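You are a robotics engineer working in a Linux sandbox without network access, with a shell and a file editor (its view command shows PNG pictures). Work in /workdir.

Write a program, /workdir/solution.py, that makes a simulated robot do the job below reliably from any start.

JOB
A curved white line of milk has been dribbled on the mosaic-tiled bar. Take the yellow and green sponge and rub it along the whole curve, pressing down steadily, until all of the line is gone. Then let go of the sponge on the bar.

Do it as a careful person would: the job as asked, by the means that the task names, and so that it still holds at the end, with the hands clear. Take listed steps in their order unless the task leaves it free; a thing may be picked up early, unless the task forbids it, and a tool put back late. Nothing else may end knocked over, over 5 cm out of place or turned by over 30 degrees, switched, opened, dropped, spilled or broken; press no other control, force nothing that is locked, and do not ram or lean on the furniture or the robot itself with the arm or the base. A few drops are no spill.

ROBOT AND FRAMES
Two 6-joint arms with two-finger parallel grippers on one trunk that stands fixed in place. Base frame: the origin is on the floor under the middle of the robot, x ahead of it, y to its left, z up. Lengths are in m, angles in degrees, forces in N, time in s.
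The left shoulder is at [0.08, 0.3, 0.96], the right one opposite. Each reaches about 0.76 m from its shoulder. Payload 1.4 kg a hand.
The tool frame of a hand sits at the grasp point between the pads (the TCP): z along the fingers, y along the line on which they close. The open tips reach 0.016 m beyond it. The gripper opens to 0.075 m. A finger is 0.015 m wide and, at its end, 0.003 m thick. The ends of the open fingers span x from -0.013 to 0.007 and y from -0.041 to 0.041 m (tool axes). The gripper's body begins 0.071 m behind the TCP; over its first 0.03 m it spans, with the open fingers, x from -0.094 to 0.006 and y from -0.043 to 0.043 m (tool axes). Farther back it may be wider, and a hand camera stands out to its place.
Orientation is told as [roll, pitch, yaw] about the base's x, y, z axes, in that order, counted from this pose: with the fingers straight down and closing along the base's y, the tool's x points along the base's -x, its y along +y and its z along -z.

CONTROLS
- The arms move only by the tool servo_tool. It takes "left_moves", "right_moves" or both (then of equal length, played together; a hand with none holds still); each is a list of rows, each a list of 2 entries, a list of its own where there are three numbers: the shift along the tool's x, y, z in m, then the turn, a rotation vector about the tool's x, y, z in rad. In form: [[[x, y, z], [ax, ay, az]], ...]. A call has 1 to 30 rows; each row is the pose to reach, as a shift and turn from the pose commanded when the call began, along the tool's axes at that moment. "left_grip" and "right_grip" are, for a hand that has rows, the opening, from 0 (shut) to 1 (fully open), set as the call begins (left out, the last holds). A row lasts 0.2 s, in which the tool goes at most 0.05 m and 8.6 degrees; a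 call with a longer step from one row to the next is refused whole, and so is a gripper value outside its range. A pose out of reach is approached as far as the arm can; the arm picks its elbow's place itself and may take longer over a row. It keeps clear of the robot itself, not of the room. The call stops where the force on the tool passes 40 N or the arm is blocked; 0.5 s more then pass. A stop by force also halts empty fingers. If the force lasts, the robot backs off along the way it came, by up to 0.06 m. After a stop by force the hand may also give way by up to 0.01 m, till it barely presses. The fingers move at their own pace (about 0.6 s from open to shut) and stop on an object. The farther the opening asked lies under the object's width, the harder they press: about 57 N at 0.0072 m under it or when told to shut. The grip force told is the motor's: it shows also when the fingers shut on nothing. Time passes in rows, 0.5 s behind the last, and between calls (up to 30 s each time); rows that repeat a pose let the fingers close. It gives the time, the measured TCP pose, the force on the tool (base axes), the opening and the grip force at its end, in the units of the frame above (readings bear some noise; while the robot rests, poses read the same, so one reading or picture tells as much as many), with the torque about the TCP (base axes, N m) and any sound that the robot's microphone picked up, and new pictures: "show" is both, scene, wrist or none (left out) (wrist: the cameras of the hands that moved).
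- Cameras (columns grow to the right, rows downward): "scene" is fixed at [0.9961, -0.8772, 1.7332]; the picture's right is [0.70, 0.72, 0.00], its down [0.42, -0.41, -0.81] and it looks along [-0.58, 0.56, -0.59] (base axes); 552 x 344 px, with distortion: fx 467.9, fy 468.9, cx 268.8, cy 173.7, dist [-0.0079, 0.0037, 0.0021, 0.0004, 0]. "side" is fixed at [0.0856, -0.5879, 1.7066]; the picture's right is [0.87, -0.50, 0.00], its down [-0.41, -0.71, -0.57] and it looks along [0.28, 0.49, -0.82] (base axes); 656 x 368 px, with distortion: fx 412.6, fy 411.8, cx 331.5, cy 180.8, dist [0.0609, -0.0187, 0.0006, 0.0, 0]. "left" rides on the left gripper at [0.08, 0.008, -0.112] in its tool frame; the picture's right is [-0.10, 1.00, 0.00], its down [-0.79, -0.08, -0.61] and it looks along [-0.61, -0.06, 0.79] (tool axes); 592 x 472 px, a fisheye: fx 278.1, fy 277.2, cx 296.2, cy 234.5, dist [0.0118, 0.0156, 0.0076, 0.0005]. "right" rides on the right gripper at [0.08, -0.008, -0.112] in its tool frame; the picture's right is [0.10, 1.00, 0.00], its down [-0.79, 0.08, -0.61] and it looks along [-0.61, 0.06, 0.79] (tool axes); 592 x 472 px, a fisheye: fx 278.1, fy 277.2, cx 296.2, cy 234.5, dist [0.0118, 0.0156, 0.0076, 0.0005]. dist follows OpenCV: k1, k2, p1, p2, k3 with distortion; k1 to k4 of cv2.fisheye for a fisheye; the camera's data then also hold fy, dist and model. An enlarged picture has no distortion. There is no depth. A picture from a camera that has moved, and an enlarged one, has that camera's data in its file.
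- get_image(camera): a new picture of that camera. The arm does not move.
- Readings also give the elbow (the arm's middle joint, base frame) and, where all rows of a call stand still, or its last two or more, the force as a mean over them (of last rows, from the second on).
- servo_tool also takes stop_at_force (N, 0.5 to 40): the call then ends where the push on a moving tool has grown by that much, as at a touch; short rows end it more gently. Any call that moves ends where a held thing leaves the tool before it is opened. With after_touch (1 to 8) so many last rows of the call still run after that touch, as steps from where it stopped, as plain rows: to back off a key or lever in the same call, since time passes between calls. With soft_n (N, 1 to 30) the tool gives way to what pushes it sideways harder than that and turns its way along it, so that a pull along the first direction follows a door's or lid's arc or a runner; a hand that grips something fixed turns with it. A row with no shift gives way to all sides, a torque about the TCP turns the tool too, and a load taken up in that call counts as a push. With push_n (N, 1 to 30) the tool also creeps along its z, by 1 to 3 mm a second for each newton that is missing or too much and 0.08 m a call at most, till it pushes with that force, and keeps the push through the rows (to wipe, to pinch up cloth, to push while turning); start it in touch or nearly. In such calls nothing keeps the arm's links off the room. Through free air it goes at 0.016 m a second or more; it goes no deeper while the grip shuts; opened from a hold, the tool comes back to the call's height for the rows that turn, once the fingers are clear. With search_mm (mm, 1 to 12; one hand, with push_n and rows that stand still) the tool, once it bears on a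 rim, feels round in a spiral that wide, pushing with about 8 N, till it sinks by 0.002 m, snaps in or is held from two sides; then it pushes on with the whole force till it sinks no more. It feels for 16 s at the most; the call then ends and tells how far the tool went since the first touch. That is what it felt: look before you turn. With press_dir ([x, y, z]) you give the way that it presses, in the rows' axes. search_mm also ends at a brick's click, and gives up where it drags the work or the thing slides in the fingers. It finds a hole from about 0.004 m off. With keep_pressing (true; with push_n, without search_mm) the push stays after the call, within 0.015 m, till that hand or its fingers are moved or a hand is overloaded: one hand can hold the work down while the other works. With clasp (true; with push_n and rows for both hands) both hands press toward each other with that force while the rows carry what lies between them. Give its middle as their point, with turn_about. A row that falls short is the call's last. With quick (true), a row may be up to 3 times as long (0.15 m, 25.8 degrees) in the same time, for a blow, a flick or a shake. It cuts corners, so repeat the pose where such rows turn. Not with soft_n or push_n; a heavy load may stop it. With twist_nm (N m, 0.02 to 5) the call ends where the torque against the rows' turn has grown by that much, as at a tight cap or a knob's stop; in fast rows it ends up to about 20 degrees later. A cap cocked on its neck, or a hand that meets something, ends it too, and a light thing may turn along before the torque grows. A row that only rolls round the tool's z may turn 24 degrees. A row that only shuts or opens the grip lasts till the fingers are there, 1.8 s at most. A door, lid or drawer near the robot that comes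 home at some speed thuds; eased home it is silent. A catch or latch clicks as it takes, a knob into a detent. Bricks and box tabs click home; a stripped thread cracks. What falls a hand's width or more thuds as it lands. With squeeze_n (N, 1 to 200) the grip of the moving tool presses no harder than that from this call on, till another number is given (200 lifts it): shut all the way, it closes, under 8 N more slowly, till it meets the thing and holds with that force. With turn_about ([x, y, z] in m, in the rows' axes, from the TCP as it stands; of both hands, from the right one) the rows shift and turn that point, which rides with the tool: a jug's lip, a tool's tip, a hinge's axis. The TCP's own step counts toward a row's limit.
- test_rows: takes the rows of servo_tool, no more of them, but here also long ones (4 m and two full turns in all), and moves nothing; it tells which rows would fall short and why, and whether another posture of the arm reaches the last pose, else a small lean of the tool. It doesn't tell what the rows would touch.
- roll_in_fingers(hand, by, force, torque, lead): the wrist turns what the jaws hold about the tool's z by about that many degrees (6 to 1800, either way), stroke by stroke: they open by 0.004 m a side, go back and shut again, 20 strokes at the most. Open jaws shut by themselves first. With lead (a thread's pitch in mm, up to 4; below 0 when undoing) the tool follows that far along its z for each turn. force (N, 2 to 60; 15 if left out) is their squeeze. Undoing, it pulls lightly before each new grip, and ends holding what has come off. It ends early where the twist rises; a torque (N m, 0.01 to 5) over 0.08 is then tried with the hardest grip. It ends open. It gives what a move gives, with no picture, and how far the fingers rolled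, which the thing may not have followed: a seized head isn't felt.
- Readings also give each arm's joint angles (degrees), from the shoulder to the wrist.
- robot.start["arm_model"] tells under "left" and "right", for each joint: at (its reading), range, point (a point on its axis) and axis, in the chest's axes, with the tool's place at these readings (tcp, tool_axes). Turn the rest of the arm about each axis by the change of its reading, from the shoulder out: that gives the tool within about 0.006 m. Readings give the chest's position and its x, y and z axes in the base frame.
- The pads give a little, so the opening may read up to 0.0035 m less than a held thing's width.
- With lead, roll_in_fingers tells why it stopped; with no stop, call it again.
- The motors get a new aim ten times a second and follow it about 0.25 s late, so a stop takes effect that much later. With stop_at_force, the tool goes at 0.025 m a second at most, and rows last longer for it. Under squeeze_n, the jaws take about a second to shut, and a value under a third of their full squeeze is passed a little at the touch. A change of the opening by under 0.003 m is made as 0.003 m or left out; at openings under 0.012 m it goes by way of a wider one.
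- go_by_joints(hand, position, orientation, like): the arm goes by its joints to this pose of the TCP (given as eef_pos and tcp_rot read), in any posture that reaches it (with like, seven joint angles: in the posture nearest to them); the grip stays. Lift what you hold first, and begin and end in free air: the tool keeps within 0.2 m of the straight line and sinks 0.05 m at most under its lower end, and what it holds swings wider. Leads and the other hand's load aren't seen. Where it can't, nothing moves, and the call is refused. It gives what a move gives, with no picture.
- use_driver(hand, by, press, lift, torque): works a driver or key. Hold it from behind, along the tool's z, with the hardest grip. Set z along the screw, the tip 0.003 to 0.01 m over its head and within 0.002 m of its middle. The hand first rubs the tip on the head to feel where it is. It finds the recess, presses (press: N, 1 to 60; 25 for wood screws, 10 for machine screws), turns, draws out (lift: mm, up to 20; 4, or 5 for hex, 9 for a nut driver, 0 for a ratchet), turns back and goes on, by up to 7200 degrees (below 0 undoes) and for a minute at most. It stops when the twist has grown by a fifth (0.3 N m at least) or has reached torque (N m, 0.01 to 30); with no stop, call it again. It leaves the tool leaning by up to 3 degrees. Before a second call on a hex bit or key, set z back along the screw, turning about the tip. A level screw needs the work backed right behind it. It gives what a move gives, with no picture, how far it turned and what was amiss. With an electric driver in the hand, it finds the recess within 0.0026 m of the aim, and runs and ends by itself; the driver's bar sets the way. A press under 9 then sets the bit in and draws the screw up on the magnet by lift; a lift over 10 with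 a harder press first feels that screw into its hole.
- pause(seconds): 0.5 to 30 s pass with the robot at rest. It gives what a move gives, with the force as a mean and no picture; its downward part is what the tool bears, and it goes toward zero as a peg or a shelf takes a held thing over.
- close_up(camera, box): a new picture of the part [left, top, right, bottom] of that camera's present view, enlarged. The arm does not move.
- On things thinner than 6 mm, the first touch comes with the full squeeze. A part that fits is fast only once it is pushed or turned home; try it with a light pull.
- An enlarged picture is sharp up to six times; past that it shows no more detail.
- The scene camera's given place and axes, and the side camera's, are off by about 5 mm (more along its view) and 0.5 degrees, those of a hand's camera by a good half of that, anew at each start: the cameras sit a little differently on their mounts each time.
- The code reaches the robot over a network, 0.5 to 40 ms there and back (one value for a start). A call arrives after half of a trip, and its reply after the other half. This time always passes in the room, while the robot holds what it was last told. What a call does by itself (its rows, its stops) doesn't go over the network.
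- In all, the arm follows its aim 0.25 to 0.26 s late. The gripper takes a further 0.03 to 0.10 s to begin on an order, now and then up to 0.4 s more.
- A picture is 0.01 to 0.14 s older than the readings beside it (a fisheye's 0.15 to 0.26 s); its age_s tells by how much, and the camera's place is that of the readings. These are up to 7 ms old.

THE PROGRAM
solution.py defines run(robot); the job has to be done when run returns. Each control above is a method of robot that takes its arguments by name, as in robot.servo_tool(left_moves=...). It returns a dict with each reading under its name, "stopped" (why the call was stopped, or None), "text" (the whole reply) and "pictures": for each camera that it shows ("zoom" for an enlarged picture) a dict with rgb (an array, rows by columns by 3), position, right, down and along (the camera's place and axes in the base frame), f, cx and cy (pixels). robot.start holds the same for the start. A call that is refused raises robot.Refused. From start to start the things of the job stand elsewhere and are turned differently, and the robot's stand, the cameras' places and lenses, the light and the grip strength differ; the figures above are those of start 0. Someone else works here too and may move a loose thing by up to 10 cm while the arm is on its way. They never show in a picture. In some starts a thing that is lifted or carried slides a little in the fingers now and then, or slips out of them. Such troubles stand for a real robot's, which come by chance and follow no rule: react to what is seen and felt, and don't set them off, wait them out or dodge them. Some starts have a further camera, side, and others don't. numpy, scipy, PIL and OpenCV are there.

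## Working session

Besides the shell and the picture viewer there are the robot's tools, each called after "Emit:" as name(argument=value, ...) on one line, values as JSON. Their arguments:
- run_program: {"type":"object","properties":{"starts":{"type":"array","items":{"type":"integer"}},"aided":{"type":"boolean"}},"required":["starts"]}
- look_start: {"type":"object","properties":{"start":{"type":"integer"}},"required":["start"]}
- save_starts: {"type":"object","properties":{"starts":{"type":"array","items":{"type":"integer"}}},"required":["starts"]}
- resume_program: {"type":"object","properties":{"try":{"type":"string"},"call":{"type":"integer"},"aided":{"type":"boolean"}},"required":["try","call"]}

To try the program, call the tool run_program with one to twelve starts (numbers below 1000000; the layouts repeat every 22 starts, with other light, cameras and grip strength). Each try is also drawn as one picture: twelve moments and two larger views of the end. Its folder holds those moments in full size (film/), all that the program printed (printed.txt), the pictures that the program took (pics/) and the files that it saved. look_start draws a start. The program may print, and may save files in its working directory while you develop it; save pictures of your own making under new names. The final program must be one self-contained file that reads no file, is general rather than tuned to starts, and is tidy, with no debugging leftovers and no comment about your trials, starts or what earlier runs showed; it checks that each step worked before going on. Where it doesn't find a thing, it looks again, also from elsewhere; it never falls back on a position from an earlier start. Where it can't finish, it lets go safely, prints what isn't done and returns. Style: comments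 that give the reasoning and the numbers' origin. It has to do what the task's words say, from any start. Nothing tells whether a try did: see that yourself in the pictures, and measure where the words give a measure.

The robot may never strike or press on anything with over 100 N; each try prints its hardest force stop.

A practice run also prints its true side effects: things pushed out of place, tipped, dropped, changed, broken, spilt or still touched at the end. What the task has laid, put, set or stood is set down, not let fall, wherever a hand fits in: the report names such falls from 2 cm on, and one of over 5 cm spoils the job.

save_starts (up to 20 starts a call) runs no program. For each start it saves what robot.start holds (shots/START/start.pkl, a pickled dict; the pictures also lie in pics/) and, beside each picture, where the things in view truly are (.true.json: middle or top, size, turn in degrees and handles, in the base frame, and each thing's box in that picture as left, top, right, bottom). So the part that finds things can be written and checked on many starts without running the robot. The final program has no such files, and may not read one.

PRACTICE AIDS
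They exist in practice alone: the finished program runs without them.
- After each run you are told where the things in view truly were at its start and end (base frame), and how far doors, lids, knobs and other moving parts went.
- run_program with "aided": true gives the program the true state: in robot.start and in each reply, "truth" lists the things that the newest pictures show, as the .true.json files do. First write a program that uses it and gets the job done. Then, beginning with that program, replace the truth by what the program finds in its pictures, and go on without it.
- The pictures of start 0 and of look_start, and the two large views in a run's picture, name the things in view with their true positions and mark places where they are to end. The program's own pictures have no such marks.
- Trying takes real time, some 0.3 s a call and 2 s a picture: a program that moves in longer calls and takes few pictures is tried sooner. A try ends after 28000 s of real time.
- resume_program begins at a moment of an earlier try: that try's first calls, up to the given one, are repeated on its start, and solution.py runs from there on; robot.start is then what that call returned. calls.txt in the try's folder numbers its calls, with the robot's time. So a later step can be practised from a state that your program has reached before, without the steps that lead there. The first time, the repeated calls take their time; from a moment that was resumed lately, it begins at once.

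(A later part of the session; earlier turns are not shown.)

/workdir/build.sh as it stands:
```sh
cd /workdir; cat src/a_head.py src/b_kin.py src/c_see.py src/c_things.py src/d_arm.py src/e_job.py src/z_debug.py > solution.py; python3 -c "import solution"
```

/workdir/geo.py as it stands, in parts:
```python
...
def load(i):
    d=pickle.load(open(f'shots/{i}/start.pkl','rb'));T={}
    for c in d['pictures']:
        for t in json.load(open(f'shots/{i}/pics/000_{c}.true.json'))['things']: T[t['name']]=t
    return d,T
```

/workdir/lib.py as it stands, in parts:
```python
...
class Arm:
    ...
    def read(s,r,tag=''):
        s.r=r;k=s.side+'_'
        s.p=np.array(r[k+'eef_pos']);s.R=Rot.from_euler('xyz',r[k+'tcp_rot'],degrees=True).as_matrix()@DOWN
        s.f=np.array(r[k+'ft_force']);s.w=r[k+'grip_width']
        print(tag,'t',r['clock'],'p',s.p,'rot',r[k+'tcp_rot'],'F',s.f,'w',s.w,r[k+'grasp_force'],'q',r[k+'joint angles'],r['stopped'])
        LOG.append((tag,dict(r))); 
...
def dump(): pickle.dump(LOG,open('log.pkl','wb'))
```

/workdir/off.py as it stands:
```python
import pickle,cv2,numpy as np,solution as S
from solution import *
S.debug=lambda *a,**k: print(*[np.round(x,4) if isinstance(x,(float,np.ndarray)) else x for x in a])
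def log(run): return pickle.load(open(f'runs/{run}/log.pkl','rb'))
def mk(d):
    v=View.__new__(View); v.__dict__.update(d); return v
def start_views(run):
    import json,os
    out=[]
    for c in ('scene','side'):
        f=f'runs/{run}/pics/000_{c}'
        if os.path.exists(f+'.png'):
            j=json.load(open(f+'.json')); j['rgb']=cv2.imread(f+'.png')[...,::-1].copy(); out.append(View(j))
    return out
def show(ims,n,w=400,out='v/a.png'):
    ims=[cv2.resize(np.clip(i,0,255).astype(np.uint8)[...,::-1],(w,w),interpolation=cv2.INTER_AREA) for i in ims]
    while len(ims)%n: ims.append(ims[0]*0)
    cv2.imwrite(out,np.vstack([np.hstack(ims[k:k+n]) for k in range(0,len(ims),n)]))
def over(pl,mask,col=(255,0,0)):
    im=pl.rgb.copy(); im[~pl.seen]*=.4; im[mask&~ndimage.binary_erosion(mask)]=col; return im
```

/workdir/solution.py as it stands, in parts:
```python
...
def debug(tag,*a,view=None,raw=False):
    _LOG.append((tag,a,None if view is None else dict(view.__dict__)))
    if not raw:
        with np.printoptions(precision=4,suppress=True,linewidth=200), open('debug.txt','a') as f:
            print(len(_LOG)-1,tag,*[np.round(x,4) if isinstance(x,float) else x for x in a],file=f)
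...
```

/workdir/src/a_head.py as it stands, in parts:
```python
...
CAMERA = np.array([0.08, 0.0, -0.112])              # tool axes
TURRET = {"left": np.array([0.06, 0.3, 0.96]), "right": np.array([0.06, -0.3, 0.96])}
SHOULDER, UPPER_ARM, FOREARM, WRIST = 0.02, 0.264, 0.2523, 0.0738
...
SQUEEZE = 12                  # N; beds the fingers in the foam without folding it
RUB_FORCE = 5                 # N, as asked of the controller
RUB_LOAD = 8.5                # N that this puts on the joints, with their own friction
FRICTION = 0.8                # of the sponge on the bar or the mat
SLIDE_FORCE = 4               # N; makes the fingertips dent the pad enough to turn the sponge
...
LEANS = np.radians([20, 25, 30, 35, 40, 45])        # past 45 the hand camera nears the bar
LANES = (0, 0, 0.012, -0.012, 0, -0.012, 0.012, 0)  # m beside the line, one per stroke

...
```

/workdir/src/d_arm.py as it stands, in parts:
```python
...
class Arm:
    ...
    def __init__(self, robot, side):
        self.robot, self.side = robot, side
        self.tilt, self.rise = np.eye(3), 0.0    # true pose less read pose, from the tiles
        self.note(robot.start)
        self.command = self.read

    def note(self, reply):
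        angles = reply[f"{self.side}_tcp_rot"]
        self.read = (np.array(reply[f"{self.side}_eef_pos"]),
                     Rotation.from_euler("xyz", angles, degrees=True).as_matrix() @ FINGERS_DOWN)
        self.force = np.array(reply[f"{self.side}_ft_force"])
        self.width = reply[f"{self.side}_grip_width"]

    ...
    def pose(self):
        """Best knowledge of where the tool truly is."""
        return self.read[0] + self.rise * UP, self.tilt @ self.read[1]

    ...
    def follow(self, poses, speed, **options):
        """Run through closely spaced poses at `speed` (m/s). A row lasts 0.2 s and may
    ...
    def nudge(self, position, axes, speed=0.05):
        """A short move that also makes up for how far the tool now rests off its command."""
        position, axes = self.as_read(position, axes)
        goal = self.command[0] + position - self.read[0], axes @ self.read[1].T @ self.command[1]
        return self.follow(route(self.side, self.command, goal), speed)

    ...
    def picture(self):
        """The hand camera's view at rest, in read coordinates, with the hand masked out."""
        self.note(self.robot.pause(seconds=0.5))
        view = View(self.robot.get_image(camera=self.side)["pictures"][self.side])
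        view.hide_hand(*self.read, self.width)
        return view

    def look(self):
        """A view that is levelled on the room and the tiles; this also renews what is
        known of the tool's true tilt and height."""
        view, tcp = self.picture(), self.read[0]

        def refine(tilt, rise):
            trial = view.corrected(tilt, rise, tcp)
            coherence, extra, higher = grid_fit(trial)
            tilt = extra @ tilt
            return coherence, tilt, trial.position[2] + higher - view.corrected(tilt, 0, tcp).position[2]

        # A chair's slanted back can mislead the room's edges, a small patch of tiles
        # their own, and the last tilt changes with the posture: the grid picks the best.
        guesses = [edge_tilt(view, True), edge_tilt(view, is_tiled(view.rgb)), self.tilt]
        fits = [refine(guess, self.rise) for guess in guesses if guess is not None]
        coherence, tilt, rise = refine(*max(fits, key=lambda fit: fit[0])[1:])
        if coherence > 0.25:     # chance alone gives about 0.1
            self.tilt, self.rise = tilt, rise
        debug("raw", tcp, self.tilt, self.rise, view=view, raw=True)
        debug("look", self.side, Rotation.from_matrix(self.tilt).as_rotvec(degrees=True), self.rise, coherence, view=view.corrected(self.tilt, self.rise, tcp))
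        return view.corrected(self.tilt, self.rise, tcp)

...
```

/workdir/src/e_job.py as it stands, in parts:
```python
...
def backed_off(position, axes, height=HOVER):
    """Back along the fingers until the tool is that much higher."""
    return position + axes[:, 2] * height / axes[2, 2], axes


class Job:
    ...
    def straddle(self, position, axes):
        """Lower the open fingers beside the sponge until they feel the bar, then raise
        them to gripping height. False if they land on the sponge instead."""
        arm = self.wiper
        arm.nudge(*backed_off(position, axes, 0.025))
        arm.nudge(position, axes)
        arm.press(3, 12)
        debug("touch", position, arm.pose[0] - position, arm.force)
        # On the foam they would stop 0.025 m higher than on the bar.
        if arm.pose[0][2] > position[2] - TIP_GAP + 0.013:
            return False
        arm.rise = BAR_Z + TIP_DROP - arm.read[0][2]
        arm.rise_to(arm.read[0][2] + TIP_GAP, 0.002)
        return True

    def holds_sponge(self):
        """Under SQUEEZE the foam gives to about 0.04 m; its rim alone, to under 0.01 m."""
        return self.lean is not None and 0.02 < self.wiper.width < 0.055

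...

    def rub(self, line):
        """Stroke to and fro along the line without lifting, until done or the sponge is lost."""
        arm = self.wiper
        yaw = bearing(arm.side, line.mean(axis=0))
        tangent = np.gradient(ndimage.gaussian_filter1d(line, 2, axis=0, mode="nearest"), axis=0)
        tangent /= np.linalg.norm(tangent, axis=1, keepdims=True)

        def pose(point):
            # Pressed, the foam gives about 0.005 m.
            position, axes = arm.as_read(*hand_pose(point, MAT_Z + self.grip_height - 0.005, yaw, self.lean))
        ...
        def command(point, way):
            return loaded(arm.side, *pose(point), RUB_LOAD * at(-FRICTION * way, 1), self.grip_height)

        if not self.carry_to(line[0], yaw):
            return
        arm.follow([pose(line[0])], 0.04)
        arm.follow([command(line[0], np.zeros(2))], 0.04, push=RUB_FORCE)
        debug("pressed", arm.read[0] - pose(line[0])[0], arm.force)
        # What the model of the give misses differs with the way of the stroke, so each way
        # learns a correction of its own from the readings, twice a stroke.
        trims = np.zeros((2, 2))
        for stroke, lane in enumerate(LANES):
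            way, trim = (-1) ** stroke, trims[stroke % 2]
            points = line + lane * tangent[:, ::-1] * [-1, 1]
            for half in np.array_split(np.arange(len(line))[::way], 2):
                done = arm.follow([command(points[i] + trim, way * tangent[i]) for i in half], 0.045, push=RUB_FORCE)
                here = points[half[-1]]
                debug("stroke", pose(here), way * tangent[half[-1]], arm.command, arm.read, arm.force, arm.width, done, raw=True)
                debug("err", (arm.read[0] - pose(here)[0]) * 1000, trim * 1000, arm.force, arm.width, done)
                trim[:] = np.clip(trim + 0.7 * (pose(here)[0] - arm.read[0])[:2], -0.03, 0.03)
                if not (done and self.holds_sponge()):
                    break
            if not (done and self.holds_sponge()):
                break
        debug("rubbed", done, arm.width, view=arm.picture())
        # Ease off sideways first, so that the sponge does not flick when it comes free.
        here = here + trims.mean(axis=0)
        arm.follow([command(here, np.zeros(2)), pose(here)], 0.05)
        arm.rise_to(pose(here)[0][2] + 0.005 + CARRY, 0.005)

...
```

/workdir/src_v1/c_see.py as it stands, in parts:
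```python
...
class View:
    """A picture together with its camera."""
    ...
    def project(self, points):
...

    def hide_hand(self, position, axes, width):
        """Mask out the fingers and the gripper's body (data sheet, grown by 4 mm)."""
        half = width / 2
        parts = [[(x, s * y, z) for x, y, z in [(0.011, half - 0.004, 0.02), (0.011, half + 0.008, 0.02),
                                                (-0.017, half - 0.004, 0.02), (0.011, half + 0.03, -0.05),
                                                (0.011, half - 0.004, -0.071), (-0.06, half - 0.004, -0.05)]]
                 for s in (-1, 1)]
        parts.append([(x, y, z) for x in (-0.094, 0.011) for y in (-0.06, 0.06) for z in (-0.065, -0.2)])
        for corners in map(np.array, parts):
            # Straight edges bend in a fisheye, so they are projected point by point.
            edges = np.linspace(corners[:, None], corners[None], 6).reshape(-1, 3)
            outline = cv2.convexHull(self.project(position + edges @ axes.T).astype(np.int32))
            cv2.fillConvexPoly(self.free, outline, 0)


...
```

```bash
cd /workdir && cat > ed.py <<'EOF'
def sub(path, old, new, count=1):
    s=open(path).read()
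    assert old in s, (path, old)
    open(path,'w').write(s.replace(old,new,count))
def between(path, a, b, new):
    s=open(path).read()
    i=s.index(a); j=s.index(b,i) if b else len(s)
    open(path,'w').write(s[:i]+new+s[j:])
EOF
python3 - <<'EOF'
from ed import *
sub('src/a_head.py','''TURRET = {''','''MOUNT_ERRORS = np.arange(-0.012, 0.012, 0.0002)     # four times the camera mount's stated play
TURRET = {''')
sub('src/a_head.py','''RUB_FORCE = 5 ''','''RUB_FORCE = 3 ''')
sub('src/a_head.py','''RUB_LOAD = 8.5 ''','''RUB_LOAD = 6.5 ''')
sub('src/a_head.py','''FRICTION = 0.8 ''','''FRICTION = 0.7 ''')
sub('src/a_head.py','''LANES = (0, 0, 0.012, -0.012, 0, -0.012, 0.012, 0)  #''','''LANES = (0, 0, 0.012, -0.012, 0, 0)                 #''')
sub('src/c_see.py','''    def hide_hand(self''','''    def finger_edges(self, position, axes, width):
        """For each finger, how sharp an edge shows if it is sought MOUNT_ERRORS beside its
        due place. Its face towards the camera lies at x = 0.007; 0.03 m behind the TCP it
        is 0.014 m thick and tapers by 0.42."""
        z, error = np.meshgrid(np.linspace(-0.045, -0.015, 30), MOUNT_ERRORS, indexing="ij")
        sharpness = []
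        for side in (-1, 1):
            y = side * (width / 2 + 0.014 - 0.42 * (z + 0.03)) + error
            pixels = self.project(position + np.dstack([np.full_like(z, 0.007), y, z]) @ axes.T)
            strip = np.log(cv2.remap(self.rgb, pixels.astype(np.float32), None, cv2.INTER_LINEAR) + 15.0)
            slope = np.linalg.norm(ndimage.gaussian_filter1d(strip, 3, axis=1, order=1), axis=2)
            sharpness.append(np.sqrt(slope).mean(axis=0))    # the root favours unbroken edges
        return np.array(sharpness)

    def hide_hand(self''')
sub('src/d_arm.py','''        self.note(robot.start)
        self.command = self.read
''','''        self.note(robot.start)
        self.command = self.read
        self.finger_edges = View(robot.start["pictures"][side]).finger_edges(*self.read, self.width)
''')
sub('src/d_arm.py','''        view.hide_hand(*self.read, self.width)
        return view
''','''        # The camera may sit 0.003 m aside, half of the play between the jaws and the sponge.
        # The fingers show by how much; the backgrounds of many pictures average out.
        self.finger_edges += view.finger_edges(*self.read, self.width)
        view.position -= MOUNT_ERRORS[self.finger_edges.argmax(axis=1)].mean() * self.read[1][:, 1]
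        view.hide_hand(*self.read, self.width)
        return view
''')
sub('src/d_arm.py','''self.rise, coherence, view=''','''self.rise, coherence, MOUNT_ERRORS[self.finger_edges.argmax(axis=1)], view=''')
sub('src/e_job.py','''        arm.nudge(*backed_off(position, axes, 0.025))
        arm.nudge(position, axes)
''','''        # A tip that comes down on the rim flips the sponge, so the hand is centred first.
        for _ in range(5):
            arm.nudge(*backed_off(position, axes, 0.03))
            debug("centred", (arm.pose[0] - position) @ axes[:, 1])
            if abs((arm.pose[0] - position) @ axes[:, 1]) < 0.001:
                break
        arm.nudge(position, axes)
        debug("centred low", (arm.pose[0] - position) @ axes[:, 1], arm.pose[0] - position)
''')
between('src/e_job.py','''        trims = np.zeros((2, 2))''','''        debug("rubbed"''','''        trims, stops = np.zeros((2, 2)), 0
        for number in range(2 * len(LANES)):
            stroke, second = divmod(number, 2)
            way, trim = (-1) ** stroke, trims[stroke % 2]
            points = line + LANES[stroke] * tangent[:, ::-1] * [-1, 1]
            half = np.array_split(np.arange(len(line))[::way], 2)[second]
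            here = points[half[-1]]
            done = arm.follow([command(points[i] + trim, way * tangent[i]) for i in half], 0.045, push=RUB_FORCE)
            debug("stroke", pose(here), way * tangent[half[-1]], arm.command, arm.read, arm.force, arm.width, done, raw=True)
            debug("err", (arm.read[0] - pose(here)[0]) * 1000, trim * 1000, arm.force, arm.width, done)
            if done:
                trim[:] = np.clip(trim + 0.7 * (pose(here)[0] - arm.read[0])[:2], -0.03, 0.03)
            # Far out the arm trails its command so much that it may pass for blocked.
            stops += not done
            if stops > 2 or not self.holds_sponge():
                break
''')
sub('src/e_job.py','''    def rub(self, line):
        """Stroke''','''    def rub(self, line):
        """Stroke''')
EOF
sed -i 's/^LANES = (0, 0, 0.012, -0.012, 0, 0) /LANES = (0,) /' src/a_head.py && sh build.sh; sed -i 's/^LANES = (0,) /LANES = (0, 0, 0.012, -0.012, 0, 0) /' src/a_head.py; grep -n "^LANES" solution.py
```

```text
53:LANES = (0,)                 # m beside the line, one per stroke
```

Emit:
run_program(starts=[1,16,13])

```text
start 1: the program ran to its end; ended at 130 s after 98 calls; force stops 0; side effects: none; picture: runs/017_start1/film.png
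truly, at the start (base frame, m): sponge middle [0.627, -0.196, 0.929]; placemat middle [0.645, 0.157, 0.914], turned -90.0 degrees
truly, at the end (base frame, m): sponge middle [0.623, -0.169, 0.929]; placemat middle [0.644, 0.159, 0.914], turned -90.0 degrees; mug middle [0.279, 0.657, 0.961], turned -130.0 degrees

start 16: the program ran to its end; ended at 120 s after 86 calls; force stops 0; side effects: none; picture: runs/017_start16/film.png
truly, at the start (base frame, m): sponge middle [0.553, -0.024, 0.929]; placemat middle [0.545, 0.257, 0.914], turned -90.0 degrees
truly, at the end (base frame, m): sponge middle [0.562, -0.027, 0.929]; placemat middle [0.544, 0.258, 0.914], turned -90.0 degrees

start 13: the program ran to its end; ended at 120 s after 84 calls; force stops 0; side effects: none; picture: runs/017_start13/film.png
truly, at the start (base frame, m): sponge middle [0.623, -0.32, 0.929]; mug middle [0.129, 0.557, 0.961], turned -130.0 degrees; placemat middle [0.495, 0.057, 0.914], turned -90.0 degrees; coffee bean jar middle [0.22, 0.69, 0.973], turned -90.0 degrees; ground coffee glass middle [0.36, 0.72, 0.951], turned -90.0 degrees
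truly, at the end (base frame, m): sponge middle [0.599, -0.271, 0.929]; placemat middle [0.495, 0.058, 0.914], turned -90.0 degrees; mug middle [0.129, 0.557, 0.961], turned -130.0 degrees; coffee bean jar middle [0.22, 0.69, 0.973], turned -90.0 degrees
```

```bash
cd /workdir && for r in 017_start1 017_start13 017_start16; do echo == $r; cat runs/$r/printed.txt; grep -vE "sponge fit|^ \[|end s|look |rise|sliding" runs/$r/debug.txt | cut -c1-250; done; cat ends.py; python3 ends.py 017_start1 017_start13 017_start16
```

```text
== 017_start1
9 milk left [0.5929 0.0306] [0.0765 0.1485] [0.084 0.16 ]
10 pin0 [0.587  0.2806] [0.5871 0.2814 0.9369] [ 6.1 -1.3  1.8] [-0.0001 -0.001   0.003 ]
11 pin [0.587  0.2806] [0.585  0.2822 0.9305] [-2.4  0.  10.6] [-0.0412  0.0014 -0.0585] (483, -72, 325, 453)
14 milk right [0.5992 0.0451] [0.0765 0.1485] [0.0765 0.1485]
15 line [[ 0.5638 -0.0316]
20 hover (array([ 0.6319, -0.2002,  0.9453]), np.float64(1.8625687483401288)) [-0.0007 -0.0122  0.0046] 1.004
25 hover (array([ 0.633 , -0.1998,  0.9447]), np.float64(1.8541012132209913)) [-0.0073  0.0006 -0.0082] 0.885
26 slide [ 0.633  -0.1998  0.9447] [-83.1378 -74.8241  45.    ] 0.0 0.0
35 slid (array([ 0.6358, -0.2055,  0.9432]), np.float64(0.009727608224234479))
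40 hover (array([ 0.6311, -0.2107,  0.9463]), np.float64(0.038017648317503906)) [-0.0026 -0.0058 -0.0107] 1.3454
45 hover (array([ 0.6297, -0.2132,  0.9471]), np.float64(0.03291432874863828)) [ 0.0023 -0.0054 -0.002 ] 0.49
50 hover (array([ 0.6291, -0.2133,  0.9474]), np.float64(0.030945380303932738)) [-0.0015  0.0011  0.001 ] 0.6402
51 centred 0.0011
52 centred -0.0005
53 centred low -0.0004 [-0.0004 -0.0004  0.0004]
54 touch [ 0.6151 -0.2137  0.9424] [ 0.0049  0.0001 -0.0118] [2.1 1.  5.2]
60 down [ 0.6181 -0.214   0.9429] [ 0.5574 45.    ] [-4.   0.7 -2.3]
61 lifted 0.0326 0.0341
62 pressed [ 0.0015 -0.0027 -0.0005] [ 0.8 -0.4  7.3]
64 err [ 6.4232  7.5187 -2.3   ] [0. 0.] [-7.3 -8.2  5.8] 0.033 True
66 err [6.7368 9.5676 0.    ] [-4.4963 -5.2631] [ 4.1 -0.6  7.2] 0.033 True
67 rubbed True 0.033
71 incomplete right None ['right hand out of reach, approached as far as the arm can: row 1 (row 1: the arm is stretched; short by 0.011 m and 0.0 degrees)'] [41.0, 64.7, 0.0, 18.5, 51.7, 96.6, 5.6]
73 incomplete right None ['right hand out of reach, approached as far as the arm can: row 1 (row 1: the arm is stretched; short by 0.006 m and 0.0 degrees)'] [40.9, 65.3, 0.0, 15.8, 53.4, 96.6, 5.6]
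75 set down [ 0.6136 -0.169   0.9461] [5.3 2.3 3.7]
82 rests (array([ 0.6254, -0.1674,  0.9463]), np.float64(0.023918575879723337)) (array([ 0.6245, -0.1735]), np.float64(0.009727608224234574))
86 rim [0.0017 0.7214 1.088  1.5977] 1.0
87 left None
90 second
== 017_start13
10 milk left [ 0.4415 -0.0594] [0.075  0.1485] [0.084 0.154]
11 pin0 [0.4466 0.1915] [0.448  0.1906 0.9321] [ 8.3 -2.   1.4] [-0.001   0.0015  0.0024]
12 pin [0.4466 0.1915] [0.4467 0.191  0.9294] [-0.7  0.8  9.8] [-0.011   0.0041 -0.0269] (329, -183, 328, 462)
15 milk right [ 0.4429 -0.057 ] [0.075  0.1485] [0.075  0.1485]
16 line [[ 0.4173 -0.1395]
22 hover (array([ 0.6273, -0.3212,  0.9446]), np.float64(1.3164173769703722)) [ 0.003  -0.0013 -0.0003] 1.4156
23 slide [ 0.6273 -0.3212  0.9446] [75.6167 68.055  40.    ] 0.0 0.0
33 slid (array([ 0.6254, -0.3058,  0.9444]), np.float64(0.3383242002160495))
39 hover (array([ 0.6242, -0.3082,  0.9468]), np.float64(0.31439490118710944)) [ 0.0021 -0.0026 -0.0008] 0.5966
40 centred -0.0014
41 centred -0.001
42 centred low -0.0007 [-0.0002 -0.0007 -0.0015]
43 touch [ 0.6147 -0.3113  0.9418] [ 0.0027 -0.0007 -0.0093] [ 6.3 -1.3  6.9]
47 down [ 0.6176 -0.312   0.9419] [19.3845 35.    ] [-6.9  0.1 -2.4]
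48 lifted 0.0323 0.0318
49 pressed [ 0.001   0.0022 -0.0009] [-1.1 -1.2  6.2]
51 err [ 2.4966  8.2091 -2.2   ] [0. 0.] [-2.7 -6.6  5.8] 0.0327 True
53 err [ 2.3696  1.3797 -1.8   ] [-1.7476 -5.7464] [ 2.1 -4.4  5.6] 0.0327 True
54 rubbed True 0.0327
58 set down [ 0.5908 -0.2763  0.9453] [ 4.  -0.7  3.3]
67 rests (array([ 0.6014, -0.2736,  0.9446]), np.float64(0.3554600023615229)) (array([ 0.6008, -0.2757]), np.float64(0.3383242002160494))
71 rim [-0.045   0.9846  2.0018  2.6666] 1.0
72 left None
75 second
== 017_start16
10 milk left [0.4963 0.1344] [0.075 0.147] [0.086 0.166]
11 pin0 [0.4799 0.3866] [0.48   0.3865 0.9351] [6.3 0.6 2.1] [ 0.0006 -0.0003  0.0023]
12 pin [0.4799 0.3866] [0.4794 0.3869 0.9325] [ 3.7  0.6 14.6] [-0.013  -0.0032 -0.0334] (390, 25, 325, 457)
15 milk right [0.4962 0.1427] [0.075 0.147] [0.075 0.147]
16 line [[0.4623 0.0639]
22 hover (array([ 0.5615, -0.0236,  0.9439]), np.float64(-0.8667687918910192)) [-0.0022 -0.0037  0.0042] 1.2529
23 slide [ 0.5615 -0.0236  0.9439] [-77.9919 -70.1927  45.    ] 0.0 0.0
32 slid (array([ 0.5686, -0.0264,  0.9447]), np.float64(0.4709282972233656))
37 hover (array([ 0.5717, -0.0272,  0.9447]), np.float64(3.6035631061157085)) [-0.0048 -0.0005 -0.0032] 2.1139
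38 centred 0.0006
39 centred low 0.0008 [0.0004 0.0011 0.0015]
40 touch [ 0.5592 -0.0335  0.9397] [ 0.0055  0.0039 -0.0128] [0.8 1.1 5.4]
45 down [ 0.5628 -0.0307  0.9392] [26.9822 45.    ] [-4.2 -1.8 -1.9]
46 lifted 0.0343 0.0288
47 pressed [0.0034 0.0003 0.0006] [1.9 1.7 6.2]
49 err [4.2069 9.2956 0.3   ] [0. 0.] [-4.  -9.1  5.1] 0.0345 True
51 err [0.8866 1.5897 2.6   ] [-2.9449 -6.5069] [ 6.5  2.  10.5] 0.0348 True
52 rubbed True 0.0348
57 set down [ 0.5596 -0.0276  0.9414] [3.9 2.3 2.8]
64 rests (array([ 0.5668, -0.0255,  0.945 ]), np.float64(0.46601539057492203)) (array([ 0.5717, -0.0272]), np.float64(0.47092829722336566))
68 rim [-0.0156  1.5078  2.1076  2.7929] 1.0
69 left None
72 second
from off import *
import sys
ims=[]
for run in sys.argv[1:]:
    L=log(run); tags=[t for t,a,v in L]
    def pic(i,crop=None):
        im=L[i][2]['rgb'].copy(); cv2.putText(im,f'{run} {i} {tags[i]}',(60,20),0,.7,(255,255,0),2); return im
    row=[]
    for t in ('lifted','rubbed'):
        row.append(pic(len(tags)-1-tags[::-1].index(t)) if t in tags else np.zeros((9,9,3)))
    if 'inspect' in tags:
        k=len(tags)-1-tags[::-1].index('inspect'); milk=L[k][1][0]
        for i in [i for i in range(k,len(L)) if tags[i] in('look',)][:2]:
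            pl=Map(mk(L[i][2]),MAT_Z,milk.mean(0),.16,.0008); row.append(pl.rgb*1.3)
    while len(row)<4: row.append(np.zeros((9,9,3)))
    ims+=row
show(ims,4,380)
```

View /workdir/v/a.png

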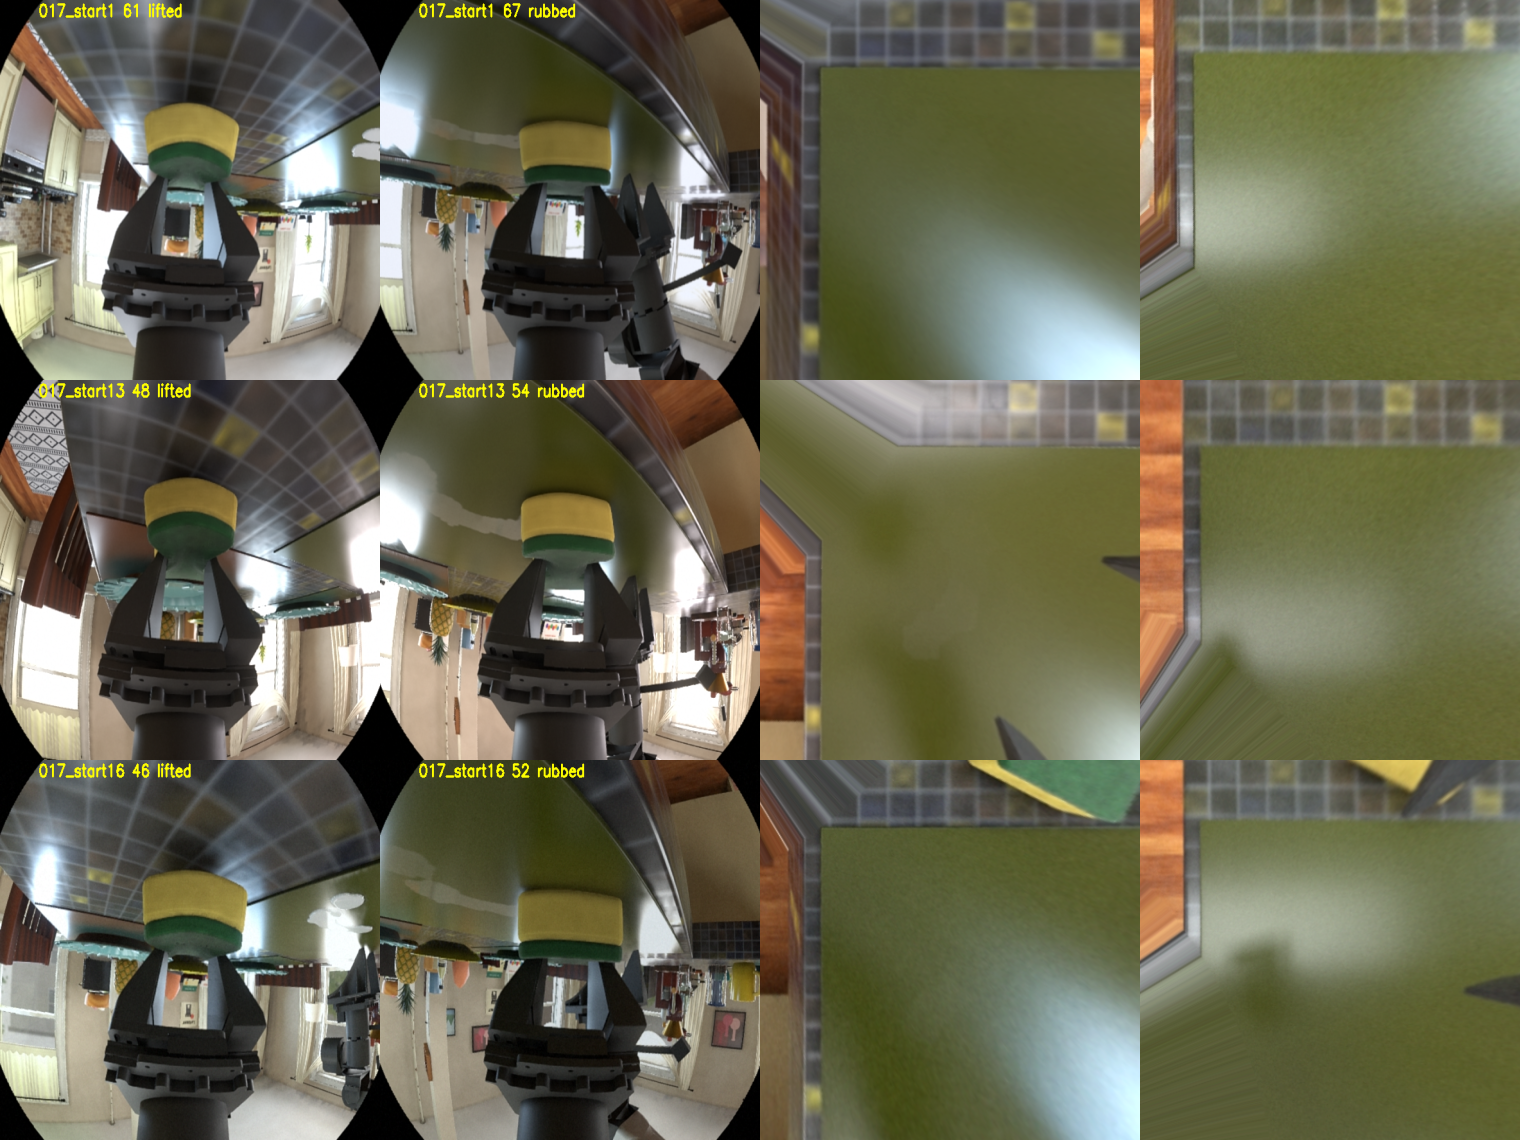

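```bash
cd /workdir && sed -n 50,66p runs/017_start13/calls.txt | cut -c1-160; cat mk.sh; cat > x4.py <<'EOF'


def run(robot):
    import pickle
    out=[]
    for t in (0.5,3,5,10,20,30):
        r=robot.pause(seconds=t)
        out.append((r['clock'],robot.get_image(camera='right')['pictures']['right']['rgb'],robot.get_image(camera='scene')['pictures']['scene']['rgb']))
    pickle.dump(out,open('seq.pkl','wb'))
EOF
sh mk.sh x4.py
```

```text
50 68.2 s pause
51 68.2 s get_image
52 71.6 s servo_tool
53 72.8 s servo_tool
54 74.3 s servo_tool
55 77.9 s servo_tool
56 80.8 s servo_tool
57 81.9 s pause
58 81.9 s get_image
59 83.9 s servo_tool
60 84.8 s servo_tool
61 85.8 s servo_tool
62 89.9 s servo_tool
63 91.1 s servo_tool
64 92.8 s servo_tool
65 93.6 s servo_tool
66 94.3 s servo_tool
# usage: sh mk.sh exp.py   -> solution.py = library + experiment
cd /workdir; cat src/a_head.py src/b_kin.py src/c_see.py src/c_things.py src/d_arm.py src/e_job.py $1 src/z_debug.py > solution.py; python3 -c "import solution"
```

Emit:
resume_program(try="017_start13", call=56)

```text
start 13: the program ran to its end; ended at 153 s after 18 calls; force stops 0; side effects: mat end is still touched; wing sponge is still touched; picture: runs/018_start13/film.png
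truly, at the start (base frame, m): sponge middle [0.623, -0.32, 0.929]; mug middle [0.129, 0.557, 0.961], turned -130.0 degrees; placemat middle [0.495, 0.057, 0.914], turned -90.0 degrees; coffee bean jar middle [0.22, 0.69, 0.973], turned -90.0 degrees; ground coffee glass middle [0.36, 0.72, 0.951], turned -90.0 degrees
truly, at the end (base frame, m): sponge middle [0.398, 0.033, 0.932]; placemat middle [0.494, 0.058, 0.914], turned -90.0 degrees
```

```bash
cd /workdir && python3 - <<'EOF'
import pickle,cv2,numpy as np
o=pickle.load(open('runs/018_start13/seq.pkl','rb'))
ims=[]
for t,a,b in o:
    im=cv2.resize(a[60:260,30:280,::-1],None,fx=2,fy=2,interpolation=cv2.INTER_CUBIC).copy()
    cv2.putText(im,f'{t:.1f}',(5,25),0,.8,(0,255,255),2); ims.append(im)
cv2.imwrite('v/a.png',np.vstack([np.hstack(ims[:3]),np.hstack(ims[3:])]))
EOF
```

```text
(no output)
```

View /workdir/v/a.png

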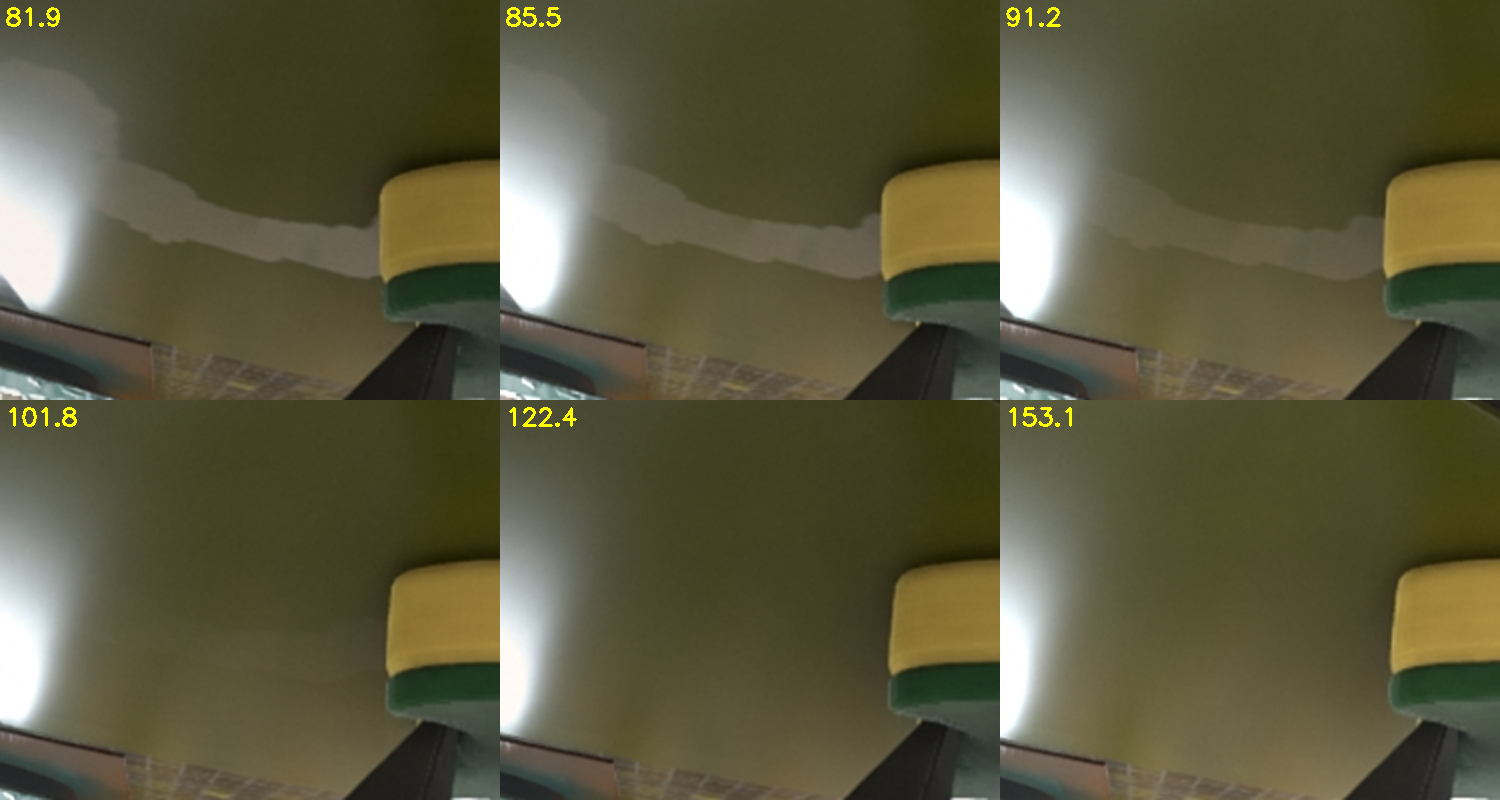

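```bash
cd /workdir && python3 - <<'EOF'
from ed import *
sub('src/a_head.py','''RUB_FORCE = 3 ''','''RUB_FORCE = 4 ''')
sub('src/a_head.py','''RUB_LOAD = 6.5 ''','''RUB_LOAD = 7.5 ''')
EOF
sh build.sh; grep -n "^LANES\|^RUB" solution.py
cat > sumr.py <<'EOF'
from off import *
import sys,glob,re
for run in sorted(glob.glob('runs/'+sys.argv[1]+'_*'),key=lambda r:int(r.split('start')[1])):
    try: L=log(run[5:])
    except Exception as e: print(run,e); continue
    g=lambda t:[a for tag,a,v in L if tag==t]
    err=np.array([a[0] for a in g('err')]).reshape(-1,3)
    fz=[a[2][2] for a in g('err')]
    st=int(run.split('start')[1])
    print(f"{st}({st%22})",'side' if any(t=='end side' for t,a,v in L) else '----','coh%.2f'%min([a[3] for a in g('look')]),
      'pin',[round(float(a[2][2])) for a in g('pin')],'slides',len(g('slide')),'hov',len(g('hover')),'lat',[round(a[0]*1000,1) for a in g('centred low')],
      'lean',[int(round(a[1][1])) for a in g('down')],'w/h',[(round(a[0]*1000),round(a[1]*1000)) for a in g('lifted')],'w_end',[round(a[1]*1000) for a in g('rubbed')],
      'n',len(err),'maxerr',np.abs(err).max(0).round() if len(err) else None,'fz',(round(min(fz),1),round(max(fz),1)) if fz else None,'inc',len(g('incomplete')),
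      'rests',[a[0] is not None for a in g('rests')],'rim',[round(float(a[0][3]),1) for a in g('rim')],open(run+'/printed.txt').read().strip()[-200:])
EOF
```

```text
47:RUB_FORCE = 4                 # N, as asked of the controller
48:RUB_LOAD = 7.5                # N that this puts on the joints, with their own friction
53:LANES = (0, 0, 0.012, -0.012, 0, 0)                 # m beside the line, one per stroke
```

Emit:
run_program(starts=[44,45,46,47,48,49,50,51,52,53,54])

```text
start 44: the program ran to its end; ended at 153 s after 96 calls; force stops 0; side effects: none; picture: runs/019_start44/film.png
truly, at the start (base frame, m): sponge middle [0.49, -0.244, 0.929]; placemat middle [0.495, 0.107, 0.914], turned -90.0 degrees; mug middle [0.129, 0.607, 0.961], turned -130.0 degrees
truly, at the end (base frame, m): sponge middle [0.486, -0.2, 0.929]; placemat middle [0.494, 0.111, 0.914], turned -90.0 degrees; mug middle [0.129, 0.607, 0.961], turned -130.0 degrees

start 45: the program ran to its end; ended at 165 s after 104 calls; force stops 0; side effects: none; picture: runs/019_start45/film.png
truly, at the start (base frame, m): sponge middle [0.627, -0.196, 0.929]; placemat middle [0.645, 0.157, 0.914], turned -90.0 degrees; mug middle [0.279, 0.657, 0.961], turned -130.0 degrees
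truly, at the end (base frame, m): sponge middle [0.605, -0.173, 0.929]; placemat middle [0.643, 0.159, 0.914], turned -90.0 degrees; mug middle [0.279, 0.657, 0.961], turned -130.0 degrees

start 46: the program ran to its end; ended at 137 s after 78 calls; force stops 0; side effects: none; picture: runs/019_start46/film.png
truly, at the start (base frame, m): sponge middle [0.594, -0.261, 0.929]; mug middle [0.129, 0.657, 0.961], turned -130.0 degrees; coffee bean jar middle [0.22, 0.79, 0.973], turned -90.0 degrees; ground coffee glass middle [0.36, 0.82, 0.951], turned -90.0 degrees; placemat middle [0.495, 0.157, 0.914], turned -90.0 degrees
truly, at the end (base frame, m): sponge middle [0.575, -0.222, 0.929]; placemat middle [0.494, 0.159, 0.914], turned -90.0 degrees

start 47: the program ran to its end; ended at 127 s after 73 calls; force stops 0; side effects: none; picture: runs/019_start47/film.png
truly, at the start (base frame, m): sponge middle [0.451, -0.287, 0.929]; placemat middle [0.495, 0.057, 0.914], turned -90.0 degrees; mug middle [0.129, 0.557, 0.961], turned -130.0 degrees; coffee bean jar middle [0.22, 0.69, 0.973], turned -90.0 degrees; ground coffee glass middle [0.36, 0.72, 0.951], turned -90.0 degrees
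truly, at the end (base frame, m): sponge middle [0.451, -0.247, 0.929]; placemat middle [0.494, 0.059, 0.914], turned -90.0 degrees; mug middle [0.129, 0.557, 0.961], turned -130.0 degrees; coffee bean jar middle [0.22, 0.69, 0.973], turned -90.0 degrees

start 48: the program ran to its end; ended at 136 s after 80 calls; force stops 0; side effects: none; picture: runs/019_start48/film.png
truly, at the start (base frame, m): sponge middle [0.553, -0.332, 0.929]; placemat middle [0.545, 0.107, 0.914], turned -90.0 degrees; mug middle [0.179, 0.607, 0.961], turned -130.0 degrees; coffee bean jar middle [0.27, 0.74, 0.973], turned -90.0 degrees
truly, at the end (base frame, m): sponge middle [0.535, -0.284, 0.929]; placemat middle [0.549, 0.116, 0.914], turned -89.0 degrees; mug middle [0.179, 0.607, 0.961], turned -130.0 degrees

start 49: the program ran to its end; ended at 133 s after 77 calls; force stops 0; side effects: none; picture: runs/019_start49/film.png
truly, at the start (base frame, m): sponge middle [0.571, -0.225, 0.929]; placemat middle [0.545, 0.157, 0.914], turned -90.0 degrees; mug middle [0.179, 0.657, 0.961], turned -130.0 degrees
truly, at the end (base frame, m): sponge middle [0.563, -0.188, 0.929]; placemat middle [0.544, 0.16, 0.914], turned -90.0 degrees; mug middle [0.179, 0.657, 0.961], turned -130.0 degrees

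start 50: the program ran to its end; ended at 35 s after 24 calls; force stops 0; side effects: none; picture: runs/019_start50/film.png
truly, at the start (base frame, m): sponge middle [0.421, -0.213, 0.929]; mug middle [0.129, 0.557, 0.961], turned -130.0 degrees; placemat middle [0.495, 0.057, 0.914], turned -90.0 degrees; coffee bean jar middle [0.22, 0.69, 0.973], turned -90.0 degrees; ground coffee glass middle [0.36, 0.72, 0.951], turned -90.0 degrees
truly, at the end (base frame, m): sponge middle [0.421, -0.213, 0.929]; placemat middle [0.495, 0.058, 0.914], turned -90.0 degrees; mug middle [0.129, 0.557, 0.961], turned -130.0 degrees; coffee bean jar middle [0.22, 0.69, 0.973], turned -90.0 degrees
Not done: the placemat could not be held down

start 51: the program ran to its end; ended at 131 s after 75 calls; force stops 0; side effects: none; picture: runs/019_start51/film.png
truly, at the start (base frame, m): sponge middle [0.434, -0.176, 0.929]; placemat middle [0.495, 0.107, 0.914], turned -90.0 degrees; mug middle [0.129, 0.607, 0.961], turned -130.0 degrees
truly, at the end (base frame, m): sponge middle [0.435, -0.175, 0.929]; placemat middle [0.495, 0.109, 0.914], turned -90.0 degrees; mug middle [0.129, 0.607, 0.961], turned -130.0 degrees

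start 52: the program ran to its end; ended at 132 s after 73 calls; force stops 0; side effects: none; picture: runs/019_start52/film.png
truly, at the start (base frame, m): sponge middle [0.532, -0.261, 0.929]; placemat middle [0.495, 0.107, 0.914], turned -90.0 degrees; mug middle [0.129, 0.607, 0.961], turned -130.0 degrees
truly, at the end (base frame, m): sponge middle [0.523, -0.221, 0.929]; placemat middle [0.494, 0.11, 0.914], turned -90.0 degrees

start 53: the program ran to its end; ended at 168 s after 103 calls; force stops 0; side effects: none; picture: runs/019_start53/film.png
truly, at the start (base frame, m): sponge middle [0.634, -0.136, 0.929]; placemat middle [0.545, 0.257, 0.914], turned -90.0 degrees
truly, at the end (base frame, m): sponge middle [0.614, -0.128, 0.929]; placemat middle [0.542, 0.259, 0.914], turned -90.0 degrees

start 54: the program ran to its end; ended at 154 s after 93 calls; force stops 0; side effects: none; picture: runs/019_start54/film.png
truly, at the start (base frame, m): sponge middle [0.609, -0.318, 0.929]; placemat middle [0.495, 0.107, 0.914], turned -90.0 degrees; mug middle [0.129, 0.607, 0.961], turned -130.0 degrees
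truly, at the end (base frame, m): sponge middle [0.596, -0.268, 0.929]; placemat middle [0.495, 0.108, 0.914], turned -90.0 degrees; mug middle [0.129, 0.607, 0.961], turned -130.0 degrees
```

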